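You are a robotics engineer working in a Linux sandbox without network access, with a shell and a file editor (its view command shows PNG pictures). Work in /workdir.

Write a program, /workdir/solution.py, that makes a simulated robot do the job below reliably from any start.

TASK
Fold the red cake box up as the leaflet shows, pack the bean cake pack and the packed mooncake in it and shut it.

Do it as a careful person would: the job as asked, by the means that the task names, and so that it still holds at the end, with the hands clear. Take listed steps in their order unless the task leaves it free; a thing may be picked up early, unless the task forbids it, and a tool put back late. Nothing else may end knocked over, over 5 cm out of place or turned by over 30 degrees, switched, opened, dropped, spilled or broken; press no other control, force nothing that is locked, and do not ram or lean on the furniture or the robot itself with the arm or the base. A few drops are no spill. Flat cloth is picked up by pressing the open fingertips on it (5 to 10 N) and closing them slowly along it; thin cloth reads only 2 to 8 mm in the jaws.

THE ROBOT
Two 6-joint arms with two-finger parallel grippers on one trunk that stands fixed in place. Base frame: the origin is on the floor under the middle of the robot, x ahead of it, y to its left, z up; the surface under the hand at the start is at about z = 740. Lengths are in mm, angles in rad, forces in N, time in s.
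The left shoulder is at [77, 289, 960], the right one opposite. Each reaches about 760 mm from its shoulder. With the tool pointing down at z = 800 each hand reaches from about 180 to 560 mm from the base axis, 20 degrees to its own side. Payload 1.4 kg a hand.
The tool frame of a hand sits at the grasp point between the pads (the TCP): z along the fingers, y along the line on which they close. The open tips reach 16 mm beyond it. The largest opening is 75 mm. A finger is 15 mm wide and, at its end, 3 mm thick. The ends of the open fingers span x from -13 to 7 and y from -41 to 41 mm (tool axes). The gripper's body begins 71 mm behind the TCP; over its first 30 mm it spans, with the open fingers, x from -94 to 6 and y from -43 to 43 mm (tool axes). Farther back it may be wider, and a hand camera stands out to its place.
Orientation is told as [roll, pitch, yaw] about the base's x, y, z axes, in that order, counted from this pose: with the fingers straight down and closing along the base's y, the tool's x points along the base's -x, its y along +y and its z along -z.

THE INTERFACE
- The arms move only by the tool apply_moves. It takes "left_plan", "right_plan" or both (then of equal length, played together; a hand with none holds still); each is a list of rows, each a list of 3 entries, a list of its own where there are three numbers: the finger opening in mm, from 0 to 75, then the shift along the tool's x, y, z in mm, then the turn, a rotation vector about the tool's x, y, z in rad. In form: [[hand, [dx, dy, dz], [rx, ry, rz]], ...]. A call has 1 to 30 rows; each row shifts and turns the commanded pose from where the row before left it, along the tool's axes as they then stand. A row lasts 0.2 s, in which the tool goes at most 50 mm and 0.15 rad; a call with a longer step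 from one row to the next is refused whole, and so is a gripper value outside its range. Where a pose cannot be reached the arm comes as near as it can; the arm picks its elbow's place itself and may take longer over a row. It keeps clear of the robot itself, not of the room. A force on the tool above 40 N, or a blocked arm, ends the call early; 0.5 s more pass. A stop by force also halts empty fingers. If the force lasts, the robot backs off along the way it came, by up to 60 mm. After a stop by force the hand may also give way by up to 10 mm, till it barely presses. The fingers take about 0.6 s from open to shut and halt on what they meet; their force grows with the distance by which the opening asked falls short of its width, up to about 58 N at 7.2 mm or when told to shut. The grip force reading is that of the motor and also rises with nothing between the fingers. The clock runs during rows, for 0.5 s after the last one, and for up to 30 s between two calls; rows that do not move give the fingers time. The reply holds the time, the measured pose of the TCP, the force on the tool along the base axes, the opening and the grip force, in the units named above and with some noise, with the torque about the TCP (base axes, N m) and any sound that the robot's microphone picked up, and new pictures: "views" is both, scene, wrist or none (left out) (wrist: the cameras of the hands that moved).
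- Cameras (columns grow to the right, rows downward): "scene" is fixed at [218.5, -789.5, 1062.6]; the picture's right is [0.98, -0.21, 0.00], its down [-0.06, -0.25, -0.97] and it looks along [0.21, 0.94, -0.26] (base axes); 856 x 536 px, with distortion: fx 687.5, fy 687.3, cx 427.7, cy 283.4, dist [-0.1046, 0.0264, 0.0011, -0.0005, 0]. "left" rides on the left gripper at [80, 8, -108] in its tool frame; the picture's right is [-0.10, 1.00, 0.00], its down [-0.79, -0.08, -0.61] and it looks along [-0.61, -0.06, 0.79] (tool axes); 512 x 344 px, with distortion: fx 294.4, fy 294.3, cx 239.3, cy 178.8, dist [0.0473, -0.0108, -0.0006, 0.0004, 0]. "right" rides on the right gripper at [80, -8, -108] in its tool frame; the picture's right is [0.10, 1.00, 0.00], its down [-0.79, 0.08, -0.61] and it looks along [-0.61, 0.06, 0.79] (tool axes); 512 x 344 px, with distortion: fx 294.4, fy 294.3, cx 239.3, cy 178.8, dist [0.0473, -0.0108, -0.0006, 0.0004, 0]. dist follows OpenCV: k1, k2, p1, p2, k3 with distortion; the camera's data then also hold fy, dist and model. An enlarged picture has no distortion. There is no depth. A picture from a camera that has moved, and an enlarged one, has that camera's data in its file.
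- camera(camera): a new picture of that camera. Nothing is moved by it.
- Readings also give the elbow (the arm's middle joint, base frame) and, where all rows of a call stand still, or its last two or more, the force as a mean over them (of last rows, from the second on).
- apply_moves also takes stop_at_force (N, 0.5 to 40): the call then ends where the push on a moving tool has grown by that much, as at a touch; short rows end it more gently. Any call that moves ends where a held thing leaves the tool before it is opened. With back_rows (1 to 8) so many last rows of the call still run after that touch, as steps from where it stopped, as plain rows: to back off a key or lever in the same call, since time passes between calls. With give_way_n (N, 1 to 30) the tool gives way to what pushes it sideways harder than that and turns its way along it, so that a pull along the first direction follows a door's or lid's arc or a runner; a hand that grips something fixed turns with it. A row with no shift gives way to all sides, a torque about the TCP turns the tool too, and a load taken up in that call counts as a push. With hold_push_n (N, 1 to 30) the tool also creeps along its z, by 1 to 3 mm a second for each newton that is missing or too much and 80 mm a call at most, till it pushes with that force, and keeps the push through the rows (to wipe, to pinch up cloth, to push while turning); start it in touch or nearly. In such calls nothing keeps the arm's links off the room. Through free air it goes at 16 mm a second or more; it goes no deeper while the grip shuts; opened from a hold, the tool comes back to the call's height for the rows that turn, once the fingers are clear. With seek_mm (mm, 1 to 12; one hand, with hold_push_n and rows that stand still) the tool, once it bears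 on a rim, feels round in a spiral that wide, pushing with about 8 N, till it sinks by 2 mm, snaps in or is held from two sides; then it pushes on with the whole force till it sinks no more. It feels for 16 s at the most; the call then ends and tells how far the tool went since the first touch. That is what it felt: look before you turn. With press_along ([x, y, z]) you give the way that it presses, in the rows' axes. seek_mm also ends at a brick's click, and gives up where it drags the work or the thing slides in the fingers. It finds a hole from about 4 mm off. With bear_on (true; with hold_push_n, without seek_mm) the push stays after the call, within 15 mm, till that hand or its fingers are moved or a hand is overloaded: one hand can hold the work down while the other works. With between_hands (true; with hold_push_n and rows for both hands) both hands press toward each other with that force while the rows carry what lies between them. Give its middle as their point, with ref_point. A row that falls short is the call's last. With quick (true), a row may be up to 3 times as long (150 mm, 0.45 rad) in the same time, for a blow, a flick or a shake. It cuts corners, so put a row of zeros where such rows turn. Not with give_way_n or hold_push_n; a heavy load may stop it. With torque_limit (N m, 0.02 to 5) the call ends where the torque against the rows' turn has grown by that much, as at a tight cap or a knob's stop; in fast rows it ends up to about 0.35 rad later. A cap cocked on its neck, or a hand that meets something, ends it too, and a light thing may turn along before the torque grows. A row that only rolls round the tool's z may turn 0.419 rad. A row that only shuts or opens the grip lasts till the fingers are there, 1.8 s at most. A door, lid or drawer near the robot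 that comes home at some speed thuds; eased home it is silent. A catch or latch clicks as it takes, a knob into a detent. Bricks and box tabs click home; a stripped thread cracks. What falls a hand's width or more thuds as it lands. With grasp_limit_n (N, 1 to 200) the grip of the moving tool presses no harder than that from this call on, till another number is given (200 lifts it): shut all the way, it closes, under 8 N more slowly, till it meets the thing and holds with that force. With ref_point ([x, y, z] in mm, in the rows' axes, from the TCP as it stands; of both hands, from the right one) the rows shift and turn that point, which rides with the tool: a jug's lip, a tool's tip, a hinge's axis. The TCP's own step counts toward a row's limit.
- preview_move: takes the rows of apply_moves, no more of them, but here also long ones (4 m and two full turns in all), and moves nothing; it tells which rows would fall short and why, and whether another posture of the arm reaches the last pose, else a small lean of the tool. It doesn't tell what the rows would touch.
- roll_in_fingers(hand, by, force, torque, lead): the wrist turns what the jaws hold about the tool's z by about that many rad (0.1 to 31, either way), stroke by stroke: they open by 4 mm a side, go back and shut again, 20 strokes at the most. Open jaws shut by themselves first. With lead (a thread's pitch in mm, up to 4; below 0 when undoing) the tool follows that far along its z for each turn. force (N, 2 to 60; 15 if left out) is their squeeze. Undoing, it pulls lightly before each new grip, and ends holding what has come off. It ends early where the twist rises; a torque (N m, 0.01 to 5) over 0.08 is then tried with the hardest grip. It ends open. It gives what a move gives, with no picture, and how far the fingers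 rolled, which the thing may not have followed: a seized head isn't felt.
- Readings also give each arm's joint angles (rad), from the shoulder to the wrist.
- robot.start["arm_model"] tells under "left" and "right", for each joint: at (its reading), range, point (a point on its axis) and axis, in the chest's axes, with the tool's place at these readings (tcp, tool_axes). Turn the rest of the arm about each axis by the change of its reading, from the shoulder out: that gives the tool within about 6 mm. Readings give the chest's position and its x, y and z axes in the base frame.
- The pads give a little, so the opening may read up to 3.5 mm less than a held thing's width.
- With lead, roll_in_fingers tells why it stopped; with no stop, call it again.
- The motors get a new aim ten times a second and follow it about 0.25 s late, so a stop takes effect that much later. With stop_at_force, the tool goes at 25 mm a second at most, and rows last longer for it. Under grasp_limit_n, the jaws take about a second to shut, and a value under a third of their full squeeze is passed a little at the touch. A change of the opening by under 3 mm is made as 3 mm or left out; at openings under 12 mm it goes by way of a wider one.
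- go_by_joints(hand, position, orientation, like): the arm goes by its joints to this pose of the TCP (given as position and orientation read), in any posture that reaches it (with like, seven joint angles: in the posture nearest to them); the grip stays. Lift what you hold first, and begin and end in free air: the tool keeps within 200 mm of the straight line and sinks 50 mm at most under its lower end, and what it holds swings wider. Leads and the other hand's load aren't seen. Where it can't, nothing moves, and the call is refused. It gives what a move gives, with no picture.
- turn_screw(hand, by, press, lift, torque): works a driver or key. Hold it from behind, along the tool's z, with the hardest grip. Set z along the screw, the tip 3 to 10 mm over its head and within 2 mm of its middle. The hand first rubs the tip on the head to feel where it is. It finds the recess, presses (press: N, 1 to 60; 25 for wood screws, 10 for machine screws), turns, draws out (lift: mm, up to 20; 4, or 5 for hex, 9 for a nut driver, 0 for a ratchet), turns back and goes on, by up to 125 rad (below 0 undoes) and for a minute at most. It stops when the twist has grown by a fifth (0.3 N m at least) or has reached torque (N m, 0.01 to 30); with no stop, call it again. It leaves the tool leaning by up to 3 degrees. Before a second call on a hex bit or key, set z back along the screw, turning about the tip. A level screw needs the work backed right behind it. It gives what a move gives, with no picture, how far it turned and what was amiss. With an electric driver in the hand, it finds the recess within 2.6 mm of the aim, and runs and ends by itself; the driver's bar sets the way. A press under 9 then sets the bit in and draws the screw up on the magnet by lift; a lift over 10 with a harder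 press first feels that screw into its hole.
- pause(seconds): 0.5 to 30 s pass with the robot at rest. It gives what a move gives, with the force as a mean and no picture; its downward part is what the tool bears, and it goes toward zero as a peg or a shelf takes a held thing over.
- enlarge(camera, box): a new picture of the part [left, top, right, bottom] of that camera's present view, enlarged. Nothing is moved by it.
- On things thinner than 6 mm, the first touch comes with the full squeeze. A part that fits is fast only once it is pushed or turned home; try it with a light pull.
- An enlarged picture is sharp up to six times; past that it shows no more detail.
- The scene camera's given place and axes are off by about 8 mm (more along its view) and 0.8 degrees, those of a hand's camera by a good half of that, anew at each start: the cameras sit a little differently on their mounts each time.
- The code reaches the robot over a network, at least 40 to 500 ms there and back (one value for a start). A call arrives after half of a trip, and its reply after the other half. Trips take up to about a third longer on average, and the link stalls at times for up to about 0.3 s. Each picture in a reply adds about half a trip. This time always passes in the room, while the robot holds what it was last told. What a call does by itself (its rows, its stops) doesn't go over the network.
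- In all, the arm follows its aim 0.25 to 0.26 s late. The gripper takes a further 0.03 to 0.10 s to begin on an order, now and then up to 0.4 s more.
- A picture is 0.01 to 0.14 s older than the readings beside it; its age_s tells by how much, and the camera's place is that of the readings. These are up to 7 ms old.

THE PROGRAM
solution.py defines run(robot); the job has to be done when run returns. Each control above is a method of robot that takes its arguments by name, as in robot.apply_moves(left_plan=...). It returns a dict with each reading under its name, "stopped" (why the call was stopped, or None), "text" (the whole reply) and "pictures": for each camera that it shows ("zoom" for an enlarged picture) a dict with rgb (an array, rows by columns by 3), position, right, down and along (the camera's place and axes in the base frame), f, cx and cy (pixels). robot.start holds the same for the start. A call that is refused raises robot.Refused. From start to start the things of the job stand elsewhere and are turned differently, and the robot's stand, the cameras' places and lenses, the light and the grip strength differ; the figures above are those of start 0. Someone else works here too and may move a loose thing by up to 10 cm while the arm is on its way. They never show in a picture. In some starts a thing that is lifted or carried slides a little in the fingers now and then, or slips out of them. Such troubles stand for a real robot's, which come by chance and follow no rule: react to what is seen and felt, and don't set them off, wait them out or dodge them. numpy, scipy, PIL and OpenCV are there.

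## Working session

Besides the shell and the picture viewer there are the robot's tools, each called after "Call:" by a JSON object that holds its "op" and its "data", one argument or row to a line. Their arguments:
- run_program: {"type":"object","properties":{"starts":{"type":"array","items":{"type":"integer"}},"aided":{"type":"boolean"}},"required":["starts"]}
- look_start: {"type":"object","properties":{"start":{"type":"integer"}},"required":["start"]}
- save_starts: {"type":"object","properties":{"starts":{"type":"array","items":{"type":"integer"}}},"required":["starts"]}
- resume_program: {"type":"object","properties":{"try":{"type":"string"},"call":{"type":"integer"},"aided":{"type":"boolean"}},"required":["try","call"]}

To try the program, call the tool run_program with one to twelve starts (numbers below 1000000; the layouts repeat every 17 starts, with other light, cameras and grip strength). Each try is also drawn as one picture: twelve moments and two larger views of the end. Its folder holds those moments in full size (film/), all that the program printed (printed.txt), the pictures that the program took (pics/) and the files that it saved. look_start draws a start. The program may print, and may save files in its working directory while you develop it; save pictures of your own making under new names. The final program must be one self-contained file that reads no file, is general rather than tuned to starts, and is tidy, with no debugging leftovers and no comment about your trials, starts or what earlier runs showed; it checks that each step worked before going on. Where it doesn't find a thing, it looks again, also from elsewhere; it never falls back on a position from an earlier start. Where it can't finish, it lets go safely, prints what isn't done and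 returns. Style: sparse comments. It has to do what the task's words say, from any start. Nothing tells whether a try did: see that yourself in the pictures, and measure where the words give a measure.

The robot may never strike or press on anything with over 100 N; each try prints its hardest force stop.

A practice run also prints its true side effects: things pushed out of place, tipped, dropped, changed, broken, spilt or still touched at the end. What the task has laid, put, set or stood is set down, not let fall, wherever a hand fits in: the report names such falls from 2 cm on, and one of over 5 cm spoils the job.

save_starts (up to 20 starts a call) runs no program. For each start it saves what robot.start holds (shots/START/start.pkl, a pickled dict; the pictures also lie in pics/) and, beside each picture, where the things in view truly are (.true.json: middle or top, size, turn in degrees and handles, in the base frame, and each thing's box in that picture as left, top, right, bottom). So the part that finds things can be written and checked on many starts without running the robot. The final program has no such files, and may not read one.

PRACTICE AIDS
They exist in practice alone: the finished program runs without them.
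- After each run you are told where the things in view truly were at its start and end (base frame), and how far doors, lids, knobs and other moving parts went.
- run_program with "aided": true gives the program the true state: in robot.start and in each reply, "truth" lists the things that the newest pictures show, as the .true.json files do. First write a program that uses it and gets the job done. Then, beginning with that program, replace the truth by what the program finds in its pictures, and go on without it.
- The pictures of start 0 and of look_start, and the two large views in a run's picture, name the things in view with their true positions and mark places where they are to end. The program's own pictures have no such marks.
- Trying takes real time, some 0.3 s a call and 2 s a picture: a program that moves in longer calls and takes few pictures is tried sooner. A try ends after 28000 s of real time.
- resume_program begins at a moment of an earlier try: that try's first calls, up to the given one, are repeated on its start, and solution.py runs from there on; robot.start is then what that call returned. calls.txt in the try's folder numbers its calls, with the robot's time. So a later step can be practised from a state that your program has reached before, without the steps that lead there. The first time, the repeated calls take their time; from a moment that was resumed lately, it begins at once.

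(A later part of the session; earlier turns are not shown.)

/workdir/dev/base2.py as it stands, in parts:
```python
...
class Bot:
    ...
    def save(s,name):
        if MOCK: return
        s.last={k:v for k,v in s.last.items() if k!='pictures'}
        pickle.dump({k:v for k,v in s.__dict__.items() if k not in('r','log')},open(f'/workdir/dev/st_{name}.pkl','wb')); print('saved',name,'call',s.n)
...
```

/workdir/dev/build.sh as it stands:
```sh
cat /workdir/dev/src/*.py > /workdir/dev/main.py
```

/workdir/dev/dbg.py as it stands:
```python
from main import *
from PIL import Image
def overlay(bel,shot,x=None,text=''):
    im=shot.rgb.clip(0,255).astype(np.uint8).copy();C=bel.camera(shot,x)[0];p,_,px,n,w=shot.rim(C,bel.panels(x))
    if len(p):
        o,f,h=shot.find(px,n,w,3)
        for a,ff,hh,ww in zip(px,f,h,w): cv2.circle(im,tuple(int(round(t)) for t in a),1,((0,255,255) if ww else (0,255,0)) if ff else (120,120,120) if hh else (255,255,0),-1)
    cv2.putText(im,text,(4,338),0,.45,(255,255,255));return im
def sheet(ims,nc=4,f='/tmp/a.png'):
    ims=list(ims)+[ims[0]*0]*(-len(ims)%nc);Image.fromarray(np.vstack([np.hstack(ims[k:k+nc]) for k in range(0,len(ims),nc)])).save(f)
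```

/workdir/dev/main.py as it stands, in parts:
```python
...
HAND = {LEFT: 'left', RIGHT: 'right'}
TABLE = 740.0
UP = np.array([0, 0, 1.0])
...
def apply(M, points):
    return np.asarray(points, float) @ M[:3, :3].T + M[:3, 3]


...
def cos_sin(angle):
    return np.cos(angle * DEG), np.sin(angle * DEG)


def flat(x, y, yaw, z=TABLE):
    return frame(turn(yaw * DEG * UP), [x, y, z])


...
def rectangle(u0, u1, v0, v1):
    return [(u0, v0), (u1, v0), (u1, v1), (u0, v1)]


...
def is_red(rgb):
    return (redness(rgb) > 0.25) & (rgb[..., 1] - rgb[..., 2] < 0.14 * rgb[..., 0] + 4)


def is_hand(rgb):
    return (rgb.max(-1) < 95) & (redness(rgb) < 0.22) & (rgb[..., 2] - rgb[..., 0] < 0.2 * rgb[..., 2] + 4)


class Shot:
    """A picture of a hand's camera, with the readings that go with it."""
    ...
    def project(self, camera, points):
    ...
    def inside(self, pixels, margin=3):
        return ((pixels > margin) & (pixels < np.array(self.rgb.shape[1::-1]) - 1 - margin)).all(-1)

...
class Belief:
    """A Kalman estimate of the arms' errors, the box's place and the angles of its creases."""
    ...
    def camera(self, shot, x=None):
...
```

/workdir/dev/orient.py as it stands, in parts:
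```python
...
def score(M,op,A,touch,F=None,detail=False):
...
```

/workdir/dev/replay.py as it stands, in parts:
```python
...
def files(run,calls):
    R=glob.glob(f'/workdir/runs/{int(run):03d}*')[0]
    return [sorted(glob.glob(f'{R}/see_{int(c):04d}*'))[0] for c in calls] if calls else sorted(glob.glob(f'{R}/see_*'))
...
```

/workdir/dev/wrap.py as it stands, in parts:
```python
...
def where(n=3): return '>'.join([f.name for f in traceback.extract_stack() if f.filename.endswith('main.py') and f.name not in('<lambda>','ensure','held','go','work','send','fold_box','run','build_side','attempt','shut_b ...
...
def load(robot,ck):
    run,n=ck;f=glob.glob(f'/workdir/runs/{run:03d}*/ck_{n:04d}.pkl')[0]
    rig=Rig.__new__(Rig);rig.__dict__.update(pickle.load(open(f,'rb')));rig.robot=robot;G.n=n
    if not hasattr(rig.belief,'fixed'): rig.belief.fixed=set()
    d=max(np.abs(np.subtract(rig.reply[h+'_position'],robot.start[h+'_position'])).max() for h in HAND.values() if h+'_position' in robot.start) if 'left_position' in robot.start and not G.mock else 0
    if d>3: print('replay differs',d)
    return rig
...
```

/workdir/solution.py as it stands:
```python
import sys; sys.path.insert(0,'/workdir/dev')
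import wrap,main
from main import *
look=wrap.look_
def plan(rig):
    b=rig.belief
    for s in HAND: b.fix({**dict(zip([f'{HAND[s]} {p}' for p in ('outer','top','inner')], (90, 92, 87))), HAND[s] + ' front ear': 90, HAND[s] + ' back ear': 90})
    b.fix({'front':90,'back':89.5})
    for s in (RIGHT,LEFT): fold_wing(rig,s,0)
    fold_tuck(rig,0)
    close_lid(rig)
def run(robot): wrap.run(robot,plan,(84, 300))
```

View /tmp/a.png

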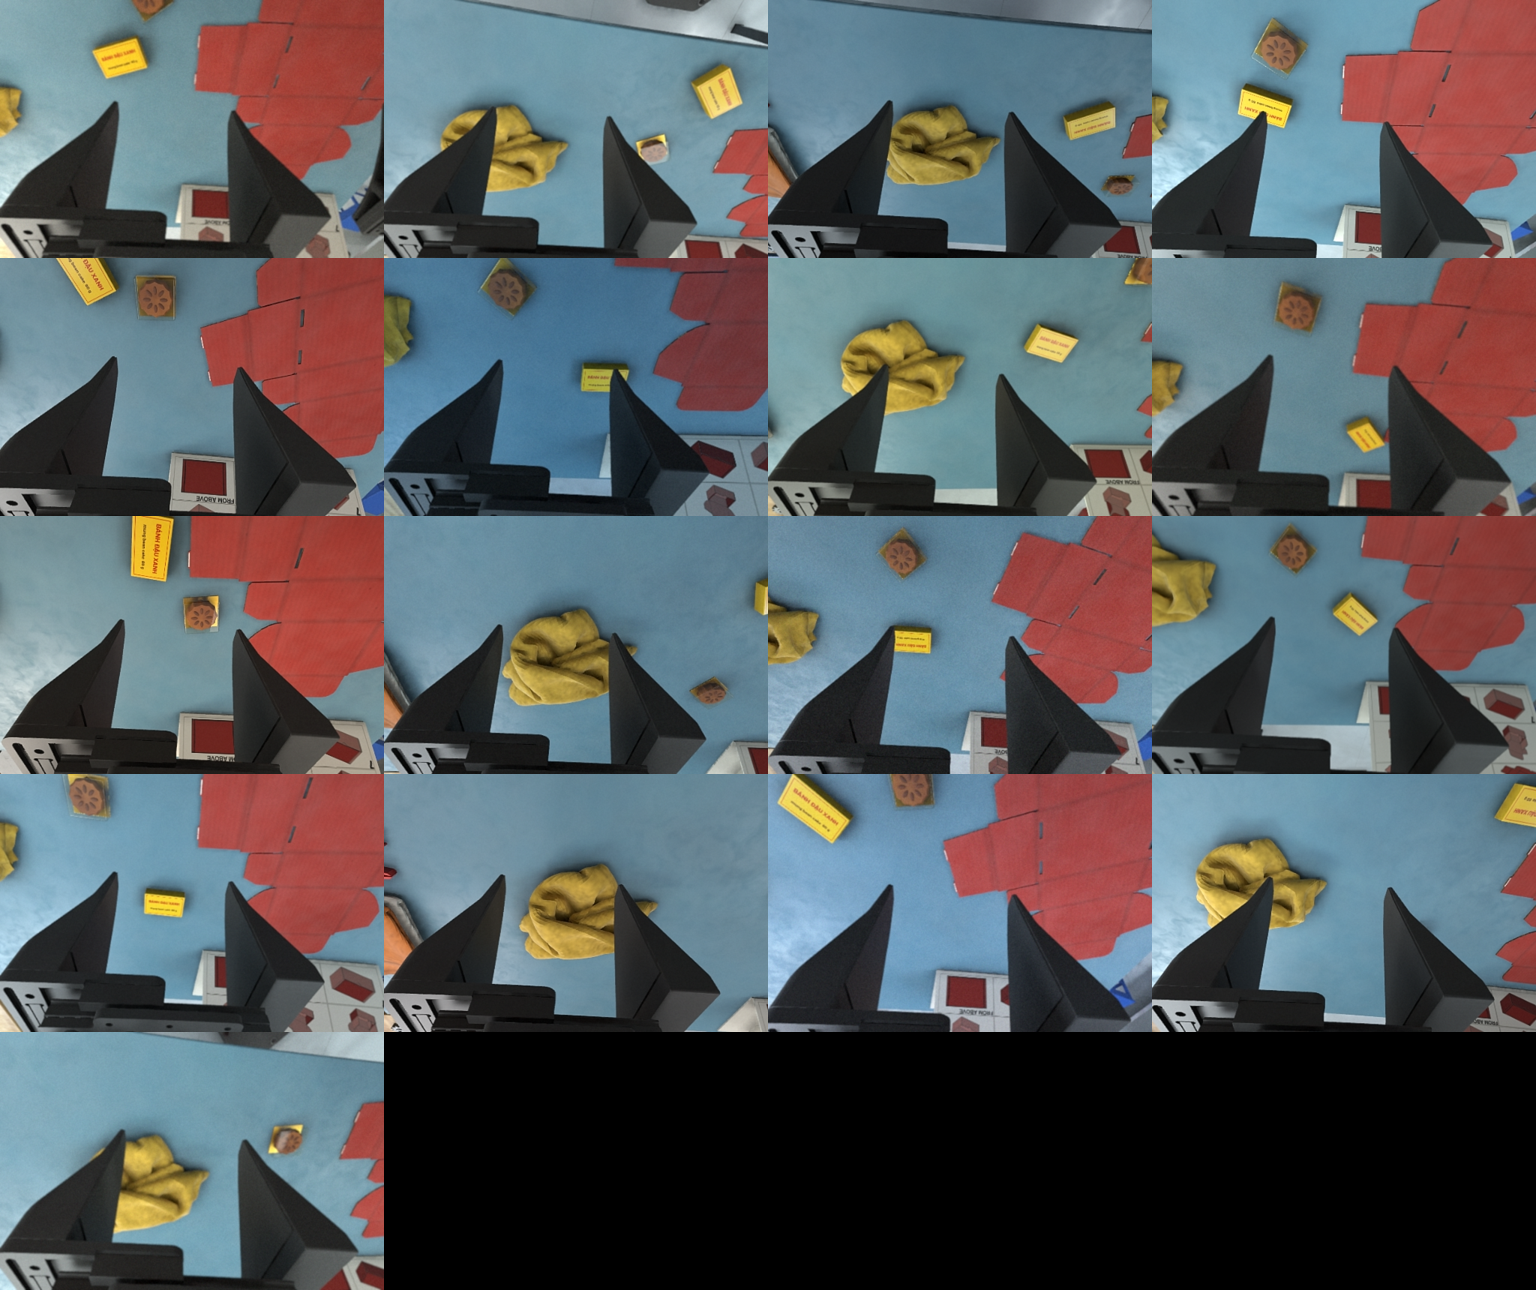

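```bash
cd /workdir; grep -l "preview" -r runs/*/solution.py runs/*/printed.txt runs/*/calls.txt 2>/dev/null | head; grep -h -i "preview\|fall short\|would" runs/0[0-3]*/printed.txt | cut -c1-400 | sort | uniq | head -12; ls runs/082_start1 | grep -v "^see_\|^ck_"; ls runs/082_start1/see_* | head -3; ls -d runs/08*
```

```text
runs/003_start0/solution.py
runs/005_start0/solution.py
runs/013_start0/solution.py
runs/020_start3/solution.py
runs/003_start0/calls.txt
runs/005_start0/calls.txt
runs/013_start0/calls.txt
runs/020_start3/calls.txt
0 742 (-45, -20, 0) 258 left hand would fall short: row 10, 11, 12, 13, 14, 15, 16, 17, 18, 19, 20, 21, 22, 23, 24, 25, 26, 27, 28, 29 (row 10: the arm would meet the robot's
0 742 (-90, 0, 0) 202 left hand would fall short: row 17, 18, 19, 20, 21, 22, 23, 24, 25, 26, 27, 28, 29 (row 17: the arm would meet the robot's body; short by 5.0 mm and 0
0 742 (-90, 0, 20) 234 left hand would fall short: row 13, 14, 15, 16, 17, 18, 19, 20, 21, 22, 23, 24, 25, 26, 27, 28, 29 (row 13: the arm would meet the robot's body; short
0 742 (0, -22, 0) 306 left hand would fall short: row 4, 5, 6, 7, 8, 9, 10, 11, 12, 13, 14, 15, 16, 17, 18, 19, 20, 21, 22, 23, 24, 25, 26, 27, 28, 29 (row 4: the arm would
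0 742 (0, 0, -30) 258 left hand would fall short: row 10, 11, 12, 13, 14, 15, 16, 17, 18, 19, 20, 21, 22, 23, 24, 25, 26, 27, 28, 29 (row 10: the arm would meet the robot's
0 742 (0, 0, 0) 162 left hand would fall short: row 22, 23, 24, 25, 26, 27, 28, 29 (row 22: the arm would meet the robot's body; short by 9.0 mm and 0.0 rad; no clear pos
200 742 (-45, -20, 0) 258 left hand would fall short: row 10, 11, 12, 13, 14, 15, 16, 17, 18, 19, 20, 21, 22, 23, 24, 25, 26, 27, 28, 29 (row 10: the arm would meet the robot's
200 742 (-90, 0, 0) 202 left hand would fall short: row 17, 18, 19, 20, 21, 22, 23, 24, 25, 26, 27, 28, 29 (row 17: the arm would meet the robot's body; short by 5.0 mm and 0
200 742 (-90, 0, 20) 234 left hand would fall short: row 13, 14, 15, 16, 17, 18, 19, 20, 21, 22, 23, 24, 25, 26, 27, 28, 29 (row 13: the arm would meet the robot's body; short
200 742 (0, -22, 0) 306 left hand would fall short: row 4, 5, 6, 7, 8, 9, 10, 11, 12, 13, 14, 15, 16, 17, 18, 19, 20, 21, 22, 23, 24, 25, 26, 27, 28, 29 (row 4: the arm would
200 742 (0, 0, -30) 258 left hand would fall short: row 10, 11, 12, 13, 14, 15, 16, 17, 18, 19, 20, 21, 22, 23, 24, 25, 26, 27, 28, 29 (row 10: the arm would meet the robot's
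200 742 (0, 0, 0) 186 left hand would fall short: row 19, 20, 21, 22, 23, 24, 25, 26, 27, 28, 29 (row 19: the arm would meet the robot's body; short by 8.0 mm and 0.0 rad; 
belief0.pkl
calls.txt
film
film.png
log.txt
moves.txt
pics
printed.txt
solution.py
runs/082_start1/see_0009_001.pkl
runs/082_start1/see_0015_002.pkl
runs/082_start1/see_0020_003.pkl
runs/080_start0
runs/080_start1
runs/081_start1
runs/082_start1
runs/083_start1
runs/084_start1
runs/085_start1
runs/086_start1
runs/087_start1
runs/088_start1
```

```bash
cd /workdir; python3 - <<'E'
import json,glob,numpy as np,cv2
from PIL import Image
T=[]
for n in range(17):
    f=glob.glob(f'shots/{n}/pics/*right.png')[0];im=np.array(Image.open(f).convert('RGB'))
    for t in json.load(open(f[:-4]+'.true.json'))['things']:
        if t['name']=='packed mooncake' and 'box' in t:
            b=t['box'];c=((b[0]+b[2])/2,(b[1]+b[3])/2);p=cv2.getRectSubPix(im,(90,90),c);p=cv2.resize(p,None,fx=2,fy=2,interpolation=cv2.INTER_CUBIC);q=cv2.GaussianBlur(p.astype(np.float32),(0,0),1.4)
            y=(q[...,1]-q[...,2])/(q[...,0]+q[...,1]+12);w=(q[...,0]-q[...,2])/(q[...,0]+q[...,2]+12)
            g=lambda a,s:np.dstack([np.clip(128+a*s,0,255)]*3).astype(np.uint8)
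            T.append(np.vstack([p,g(y-.04,1200),g(w,500)]));print(n,q[80:100,80:100].mean((0,1)).round(),y[80:100,80:100].mean().round(2),np.median(y[:20]).round(2),np.median(w[:20]).round(2))
T=T[:16]+[T[0]*0]*(16-len(T))
Image.fromarray(np.vstack([np.hstack(T[:8]),np.hstack(T[8:])])).save('/tmp/a.png')
E
```

```text
0 [141.  92.  56.] 0.15 0.11 0.31
1 [178. 155. 141.] 0.04 -0.05 -0.16
2 [102.  79.  66.] 0.07 -0.07 -0.2
3 [140. 101.  77.] 0.1 -0.08 -0.22
4 [128.  83.  58.] 0.11 -0.05 -0.17
5 [90. 73. 61.] 0.07 -0.16 -0.32
6 [125.  87.  55.] 0.14 0.13 0.32
7 [125.  82.  57.] 0.11 -0.05 -0.17
8 [144.  90.  62.] 0.12 -0.03 -0.13
9 [106.  75.  58.] 0.08 -0.07 -0.2
10 [120.  83.  64.] 0.09 -0.09 -0.22
11 [115.  79.  56.] 0.11 -0.08 -0.22
12 [152. 110.  86.] 0.09 -0.03 -0.12
14 [130.  91.  71.] 0.08 0.06 0.21
16 [137. 100.  79.] 0.09 -0.06 -0.19
```

View /tmp/a.png

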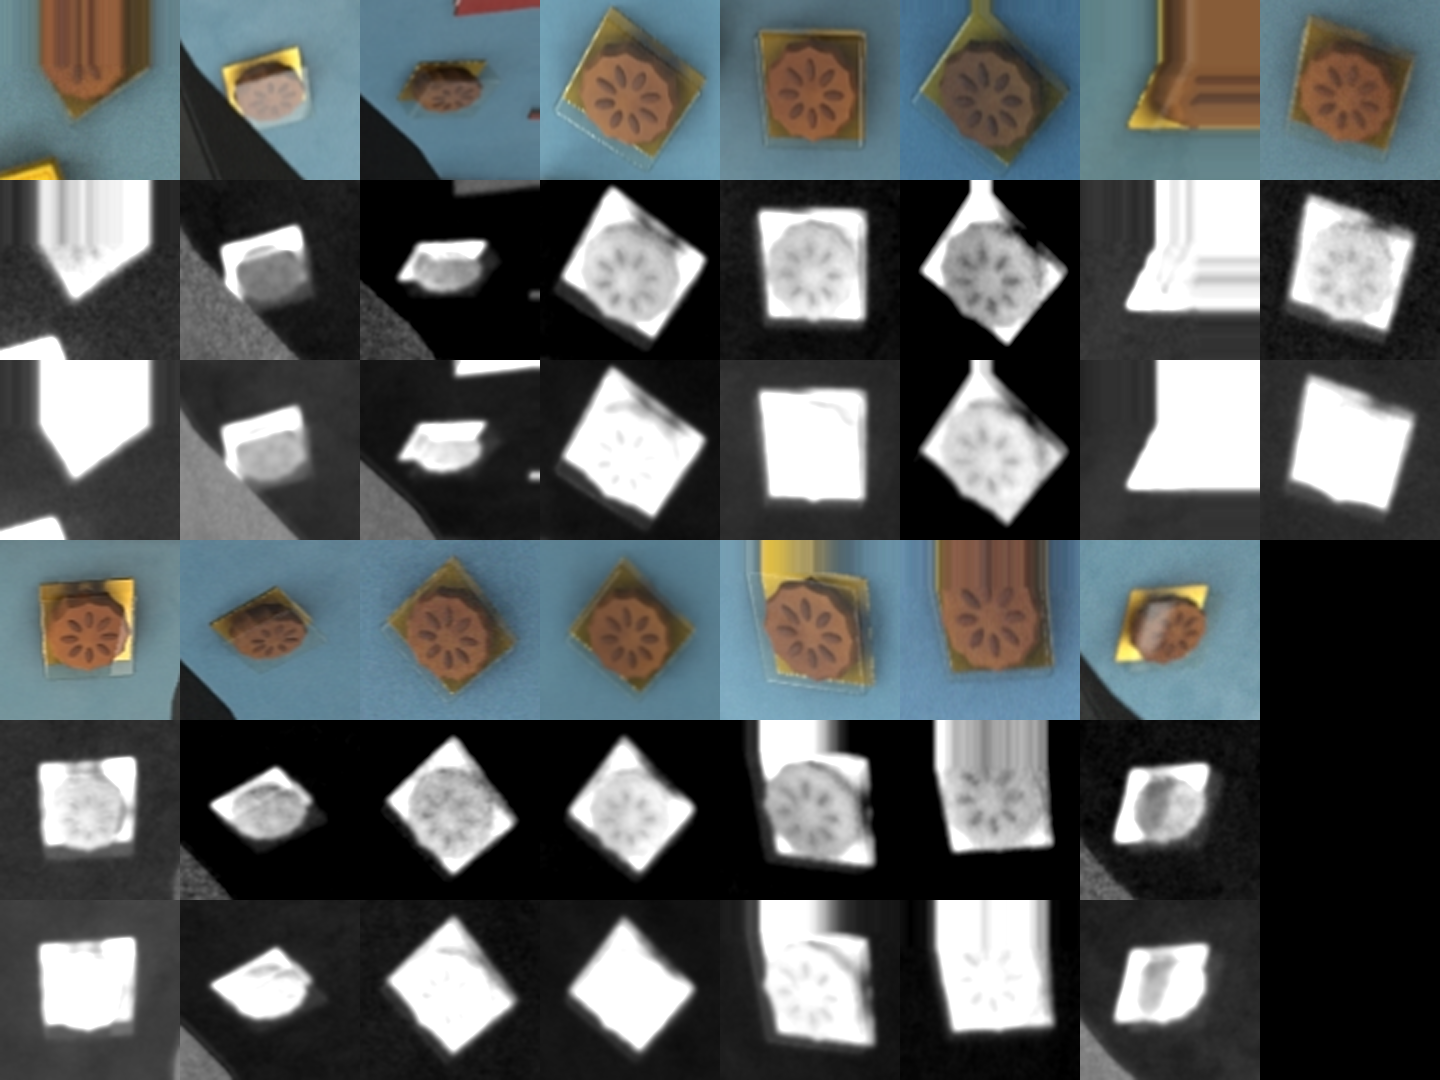

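```bash
cd /workdir; sed -n '/^def handpts/,/^WARN/p' dev/mock.py; grep -n "preview" runs/020_start3/solution.py | cut -c1-260; head -c 700 runs/020_start3/printed.txt; cat runs/082_start1/log.txt | head -30 | cut -c1-150
```

```text
def handpts(op):
    P=[((80,0,-108),25),((45,0,-95),10)]
    for y in (-1,1):
        for x in (0,-44,-88): P+=[((x,y*37,-77),7),((x,y*37,-96),7)]
        P+=[((0,y*(op/2+2),14),3),((0,y*(op/2+6),-25),8),((-40,y*(op/2+6),-25),8)]
    P+=[((-44,0,-130),32),((-44,0,-180),32)]
    return np.array([p for p,r in P],float),np.array([r for p,r in P],float)
def parts(K,q,op):
    M,J,P=K.fk(q,True);A=J[3:].T
    tp=lambda L:np.array(L,float)@M[:3,:3].T+M[:3,3]
    seg=lambda a,b,n=6:a+np.linspace(0,1,n)[:,None]*(b-a)
    w=tp([[-44,0,-166]])[0]
    return dict(cam=(tp([[80,0,-108]]),25),stick=(tp([[55,0,-98],[30,0,-92]]),12),body=(tp([[x,y,z] for x in(0,-44,-88) for y in(-37,0,37) for z in(-77,-96)]),15),
      fing=(tp([[x,y*op/2,z] for x,z in((0,14),(0,-25),(-40,-25)) for y in(-1,1)]),10),j6=(seg(tp([[-44,0,-110]])[0],w,4),36),
      j5=(seg(w,w+A[4]*np.sign(A[4]@(w-P[0]))*60,4),45),j4=(seg(w,P[3],4),42),fore=(seg(P[3],P[2],12),46))
WARN={}
23:            t=robot.preview_move(left_plan=rows)['text'];m=re.search(r'\(row (\d+): the arm would meet the other arm; short by ([\d.]+)',t)
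126
9 survey>find_blank lrlrlr  {'search': (100, 60)} 1229/1294 [366.8 114.3   9.2] d[-12.2  -7.7  -0.8] 3s
15 drag_blank>shove>look lr   583/596 [335.  108.4  -0.3] d[ -4.  -10.6  -0.3] 0s
20 drag_blank>shove>look lr   576/589 [330.1 112.4  -0.5] d[-3.9 -9.6 -0.5] 0s
22 calibrate>glance l   147/168 [331.4 112.7  -0.5] d[-2.6 -9.3 -0.5] 0s
24 calibrate>glance l   216/225 [332.8 113.3  -0.7] d[-1.2 -8.7 -0.7] 0s
26 calibrate>glance l   124/141 [334.  113.7  -0.7] d[-0.  -8.3 -0.7] 0s
28 calibrate>glance l   124/130 [333.8 113.5  -0.7] d[-0.2 -8.5 -0.7] 0s
30 calibrate>glance l   258/271 [333.8 113.7  -0.8] d[-0.2 -8.3 -0.8] 0s
32 calibrate>glance l   126/143 [333.8 113.4  -0.8] d[-0.2 -8.6 -0.8] 0s
34 calibrate>glance l   212/240 [333.6 113.2  -0.8] d[-0.4 -8.8 -0.8] 0s
36 calibrate>glance l   153/156 [333.5 113.   -0.9] d[-0.5 -9.  -0.9] 0s
38 calibrate>glance l   168/188 [333.6 112.9  -0.9] d[-0.4 -9.1 -0.9] 0s
41 calibrate>glance r   180/196 [333.5 113.1  -0.9] d[-0.5 -8.9 -0.9] 0s
43 calibrate>glance r   253/276 [333.5 113.4  -0.9] d[-0.5 -8.6 -0.9] 0s
45 calibrate>glance r   163/168 [333.7 113.7  -0.9] d[-0.3 -8.3 -0.9] 0s
47 calibrate>glance r   144/154 [333.7 114.2  -0.9] d[-0.3 -7.8 -0.9] 0s
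49 calibrate>glance r   273/288 [333.7 114.2  -0.9] d[-0.3 -7.8 -0.9] 0s
51 calibrate>glance r   160/168 [333.7 114.4  -0.9] d[-0.3 -7.6 -0.9] 0s
53 calibrate>glance r   189/199 [333.7 114.4  -0.9] d[-0.3 -7.6 -0.9] 0s
55 calibrate>glance r   149/154 [333.6 114.4  -0.9] d[-0.4 -7.6 -0.9] 0s
57 calibrate>glance r   184/201 [333.4 114.3  -0.9] d[-0.6 -7.7 -0.9] 0s
62 bend_wing>lift_edge>glance l   50/77 [333.6 114.1  -0.9] d[-0.4 -7.9 -0.9] 0s
70 bend_wing>look lr   577/591 [334.4 114.1  -0.9] d[ 0.4 -7.9 -0.9] lwin:16? 1s
72 bend_back>glance l   81/87 [333.8 113.9  -0.9] d[-0.2 -8.1 -0.9] lwin:16 0s
80 bend_back>look lr   531/557 [343.1 110.1  -9.9] d[ 1.1 -8.9 -0.9] back:23? lwin:25? 3s
82 bend_back>glance l   73/85 [342.7 110.1  -9.9] d[ 0.7 -8.9 -0.9] back:22 lwin:25 0s
90 bend_back>look lr   541/568 [345.8 110.  -12.8] d[ 0.8 -9.  -0.8] back:26? lwin:27? 3s
95 slide_box>shove>look lr   518/560 [383.3 113.7 -13.2] d[  2.3 -10.3  -1.2] back:25? lwin:27 0s
104 bend_front>look lr   448/521 [386.6  96.9 -22.3] d[ 0.6 -9.1 -1.3] front:24 back:17? lwin:27? 2s
116 raise_front>look lr NO  88/591 [386.6  96.9 -22.3] d[-7.4 -8.1  1.7] tilt17 front:85~12(80) back:17 lfe:-25~14(-7) lwin:27? rfe:-25~14(-7) 4s
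```

```bash
cd /workdir; cat > dev/src/e_items.py <<'E'
# ---------------------------------------------------------------- the cakes

def prism(outline, height):
    return np.array([(x, y, z) for x, y in outline for z in (0, height)])


class Cake:
    """`width` is where the jaws take it, `period` the turn after which it looks the same."""

    def __init__(self, name, width, period, brown, *solids):
        self.name, self.width, self.period, self.brown, self.solids = name, width, period, brown, solids

    def corners(self, place):
        return apply(flat(*place, 0), self.solids[0])

    def outline(self, shot, camera, place, floor):
        mask = np.zeros(shot.rgb.shape[:2], np.uint8)
        for solid in self.solids:
            pixels = shot.project(camera, apply(flat(*place, floor), solid))
            cv2.fillConvexPoly(mask, cv2.convexHull(np.int32(16 * np.clip(pixels, -999, 999))), 1, shift=4)
        return mask

    def sightings(self, shot, camera, floor):
        """Scores and places at which the cake's outline fits a patch of warm colour."""
        r, g, b = np.moveaxis(shot.rgb, 2, 0)
        warm = np.uint8((r - b > 0.04 * (r + b) + 4) & (g - b > 0.025 * (r + g + 12)) & ~is_red(shot.rgb))
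        for operation, size in ((cv2.MORPH_OPEN, 3), (cv2.MORPH_CLOSE, 7)):
            warm = cv2.morphologyEx(warm, operation, np.ones((size, size)))
        vote, brown = np.float32(np.where(warm, 1, is_hand(shot.rgb) - 1.0)), r - g > 0.42 * (r - b)
        for stats, centre in list(zip(*cv2.connectedComponentsWithStats(warm)[2:]))[1:]:
            ray = camera[:3, :3] @ [*(centre - shot.centre) / shot.focal, 1]
            start = camera[:3, 3] + ray * (floor + 10 - camera[2, 3]) / min(ray[2], -0.01)
            area = self.outline(shot, camera, [*start[:2], 0], floor).sum()
            if ray[2] > -0.3 or area < 300 or not 0.5 < stats[cv2.CC_STAT_AREA] / area < 2.6:
                continue

            def cover(place):
                mask = self.outline(shot, camera, place, floor)
                return cv2.mean(vote, mask)[0] * cv2.countNonZero(mask)

            place = max((climb(cover, np.r_[start[:2], yaw]) for yaw in range(0, self.period, 45)), key=cover)
            mask = self.outline(shot, camera, place, floor)
            ring = cv2.dilate(mask, np.ones((13, 13))) > cv2.dilate(mask, np.ones((5, 5)))
            whole = shot.inside(shot.project(camera, self.corners(place) + floor * UP), 0).all()
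            if whole and (brown[mask > 0].mean() > 0.33) == self.brown:
                yield vote[mask > 0].mean() - warm[ring].mean(), place


def climb(score, place):
    best = score(place)
    for size in (8, 4, 2, 1, 0.5):
        for _ in range(12):
            value, trial = max(((score(p), p) for p in place + size * np.vstack([np.eye(3), -np.eye(3)]) * [1, 1, 2]), key=lambda t: t[0])
            if value <= best:
                break
            best, place = value, trial
    return place


BEAN = Cake('bean cake pack', 48, 180, False, prism(rectangle(-37.5, 37.5, -24, 24), 20))
MOONCAKE = Cake('packed mooncake', 55, 90, True, prism(rectangle(-27.5, 27.5, -27.5, 27.5), 2),
                prism(22 * np.transpose(cos_sin(np.arange(0, 360, 30))), 18))
E
sh dev/build.sh; cat > /tmp/t.py <<'E'
import sys,json;sys.path.insert(0,'/workdir/dev');sys.argv=['x']
from replay import *
def truth(n):
    T={}
    for f in glob.glob(f'/workdir/shots/{n}/pics/*.true.json'): T.update({t['name']:t for t in json.load(open(f))['things']})
    return T
def show(b,S,T):
    o=''
    for c in (BEAN,MOONCAKE):
        t=T[c.name];o+=' | '+c.name[:4]
        for s in S:
            for sc,p in c.sightings(s,b.camera(s)[0],TABLE): o+=f" {sc:.2f}:{np.round(p[:2]-t['centre'][:2]).astype(int).tolist()}{(p[2]-t['yaw']+c.period/2)%c.period-c.period/2:.0f}"
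    return o
for n in range(17):
    st=pickle.load(open(f'/workdir/shots/{n}/start.pkl','rb'));b=Belief(st);t=time.time()
    print(n,show(b,[Shot(st,s,b.arms[s]) for s in HAND],truth(n)),f'{time.time()-t:.1f}s')
b,d=load(82,files(82,[9])[0]);b.x=d['post'];print(show(b,d['shots'],truth(1)))
E
python3 /tmp/t.py
```

```text
0  | bean 0.96:[-6, 0]2 | pack 0.2s
1  | bean 0.90:[16, -25]-2 0.46:[118, -343]-17 | pack 0.31:[286, 519]36 0.83:[11, -29]-7 0.3s
2  | bean 0.58:[-22, 64]4 0.80:[-26, -3]-2 | pack 0.59:[-44, -21]-14 0.2s
3  | bean 0.84:[-16, -2]-2 | pack 0.77:[-11, -3]0 0.2s
4  | bean | pack 0.89:[3, 12]1 0.2s
5  | bean 0.58:[-48, 43]5 0.39:[-30, -2]5 | pack 0.2s
6  | bean 0.93:[-23, -7]4 | pack 0.1s
7  | bean 0.95:[-13, -5]-1 | pack 0.57:[529, 272]28 0.38:[391, 428]-25 0.84:[-10, 4]-2 0.06:[463, 552]-24 0.3s
8  | bean 0.57:[444, 94]12 | pack 0.88:[-6, 5]1 0.20:[118, 139]41 0.2s
9  | bean | pack 0.84:[-13, 9]2 0.2s
10  | bean 0.88:[1, 15]3 | pack 0.79:[4, 8]3 0.2s
11  | bean 0.88:[-27, -9]3 | pack 0.79:[-18, -8]-1 0.2s
12  | bean 0.50:[0, -30]2 0.82:[-14, 6]1 | pack 0.3s
13  | bean | pack 0.2s
14  | bean | pack 0.2s
15  | bean | pack 0.1s
16  | bean | pack 0.72:[9, -60]3 0.1s
 | bean 0.99:[-14, -4]0 0.99:[-13, -4]0 0.99:[-14, -3]0 0.58:[98, -390]60 0.42:[158, -267]-70 | pack 0.58:[-15, -6]-1 0.17:[318, 535]-41 0.52:[-14, -3]-1 0.37:[316, 498]29 0.80:[-14, -6]1
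```

```bash
cd /workdir; cat > /tmp/t2.py <<'E'
exec(open('/tmp/t.py').read().split('for n in range(17)')[0])
ims=[]
def add(b,s):
    C=b.camera(s)[0]
    for c in (BEAN,MOONCAKE):
        for sc,p in c.sightings(s,C,TABLE):
            if sc<.45 or (c is BEAN and sc>.85): continue
            m=c.outline(s,C,p,TABLE);ce=tuple(s.project(C,np.array([*p[:2],750.])));f=lambda a:cv2.resize(cv2.getRectSubPix(a,(90,90),ce),None,fx=2.4,fy=2.4,interpolation=cv2.INTER_CUBIC)
            im=f(s.rgb.clip(0,255).astype(np.uint8));k=cv2.findContours((f(m*255)>127).astype(np.uint8),0,1)[0];cv2.drawContours(im,k,-1,(255,0,255),1);cv2.putText(im,f'{c.name[:4]} {sc:.2f}',(2,12),0,.45,(255,255,255));ims.append(im)
b,d=load(82,files(82,[9])[0]);b.x=d['post']
for s in d['shots']: add(b,s)
for n in range(17):
    st=pickle.load(open(f'/workdir/shots/{n}/start.pkl','rb'));b=Belief(st)
    for s in HAND: add(b,Shot(st,s,b.arms[s]))
sheet(ims[:24],6)
E
python3 /tmp/t2.py
```

```text
(no output)
```

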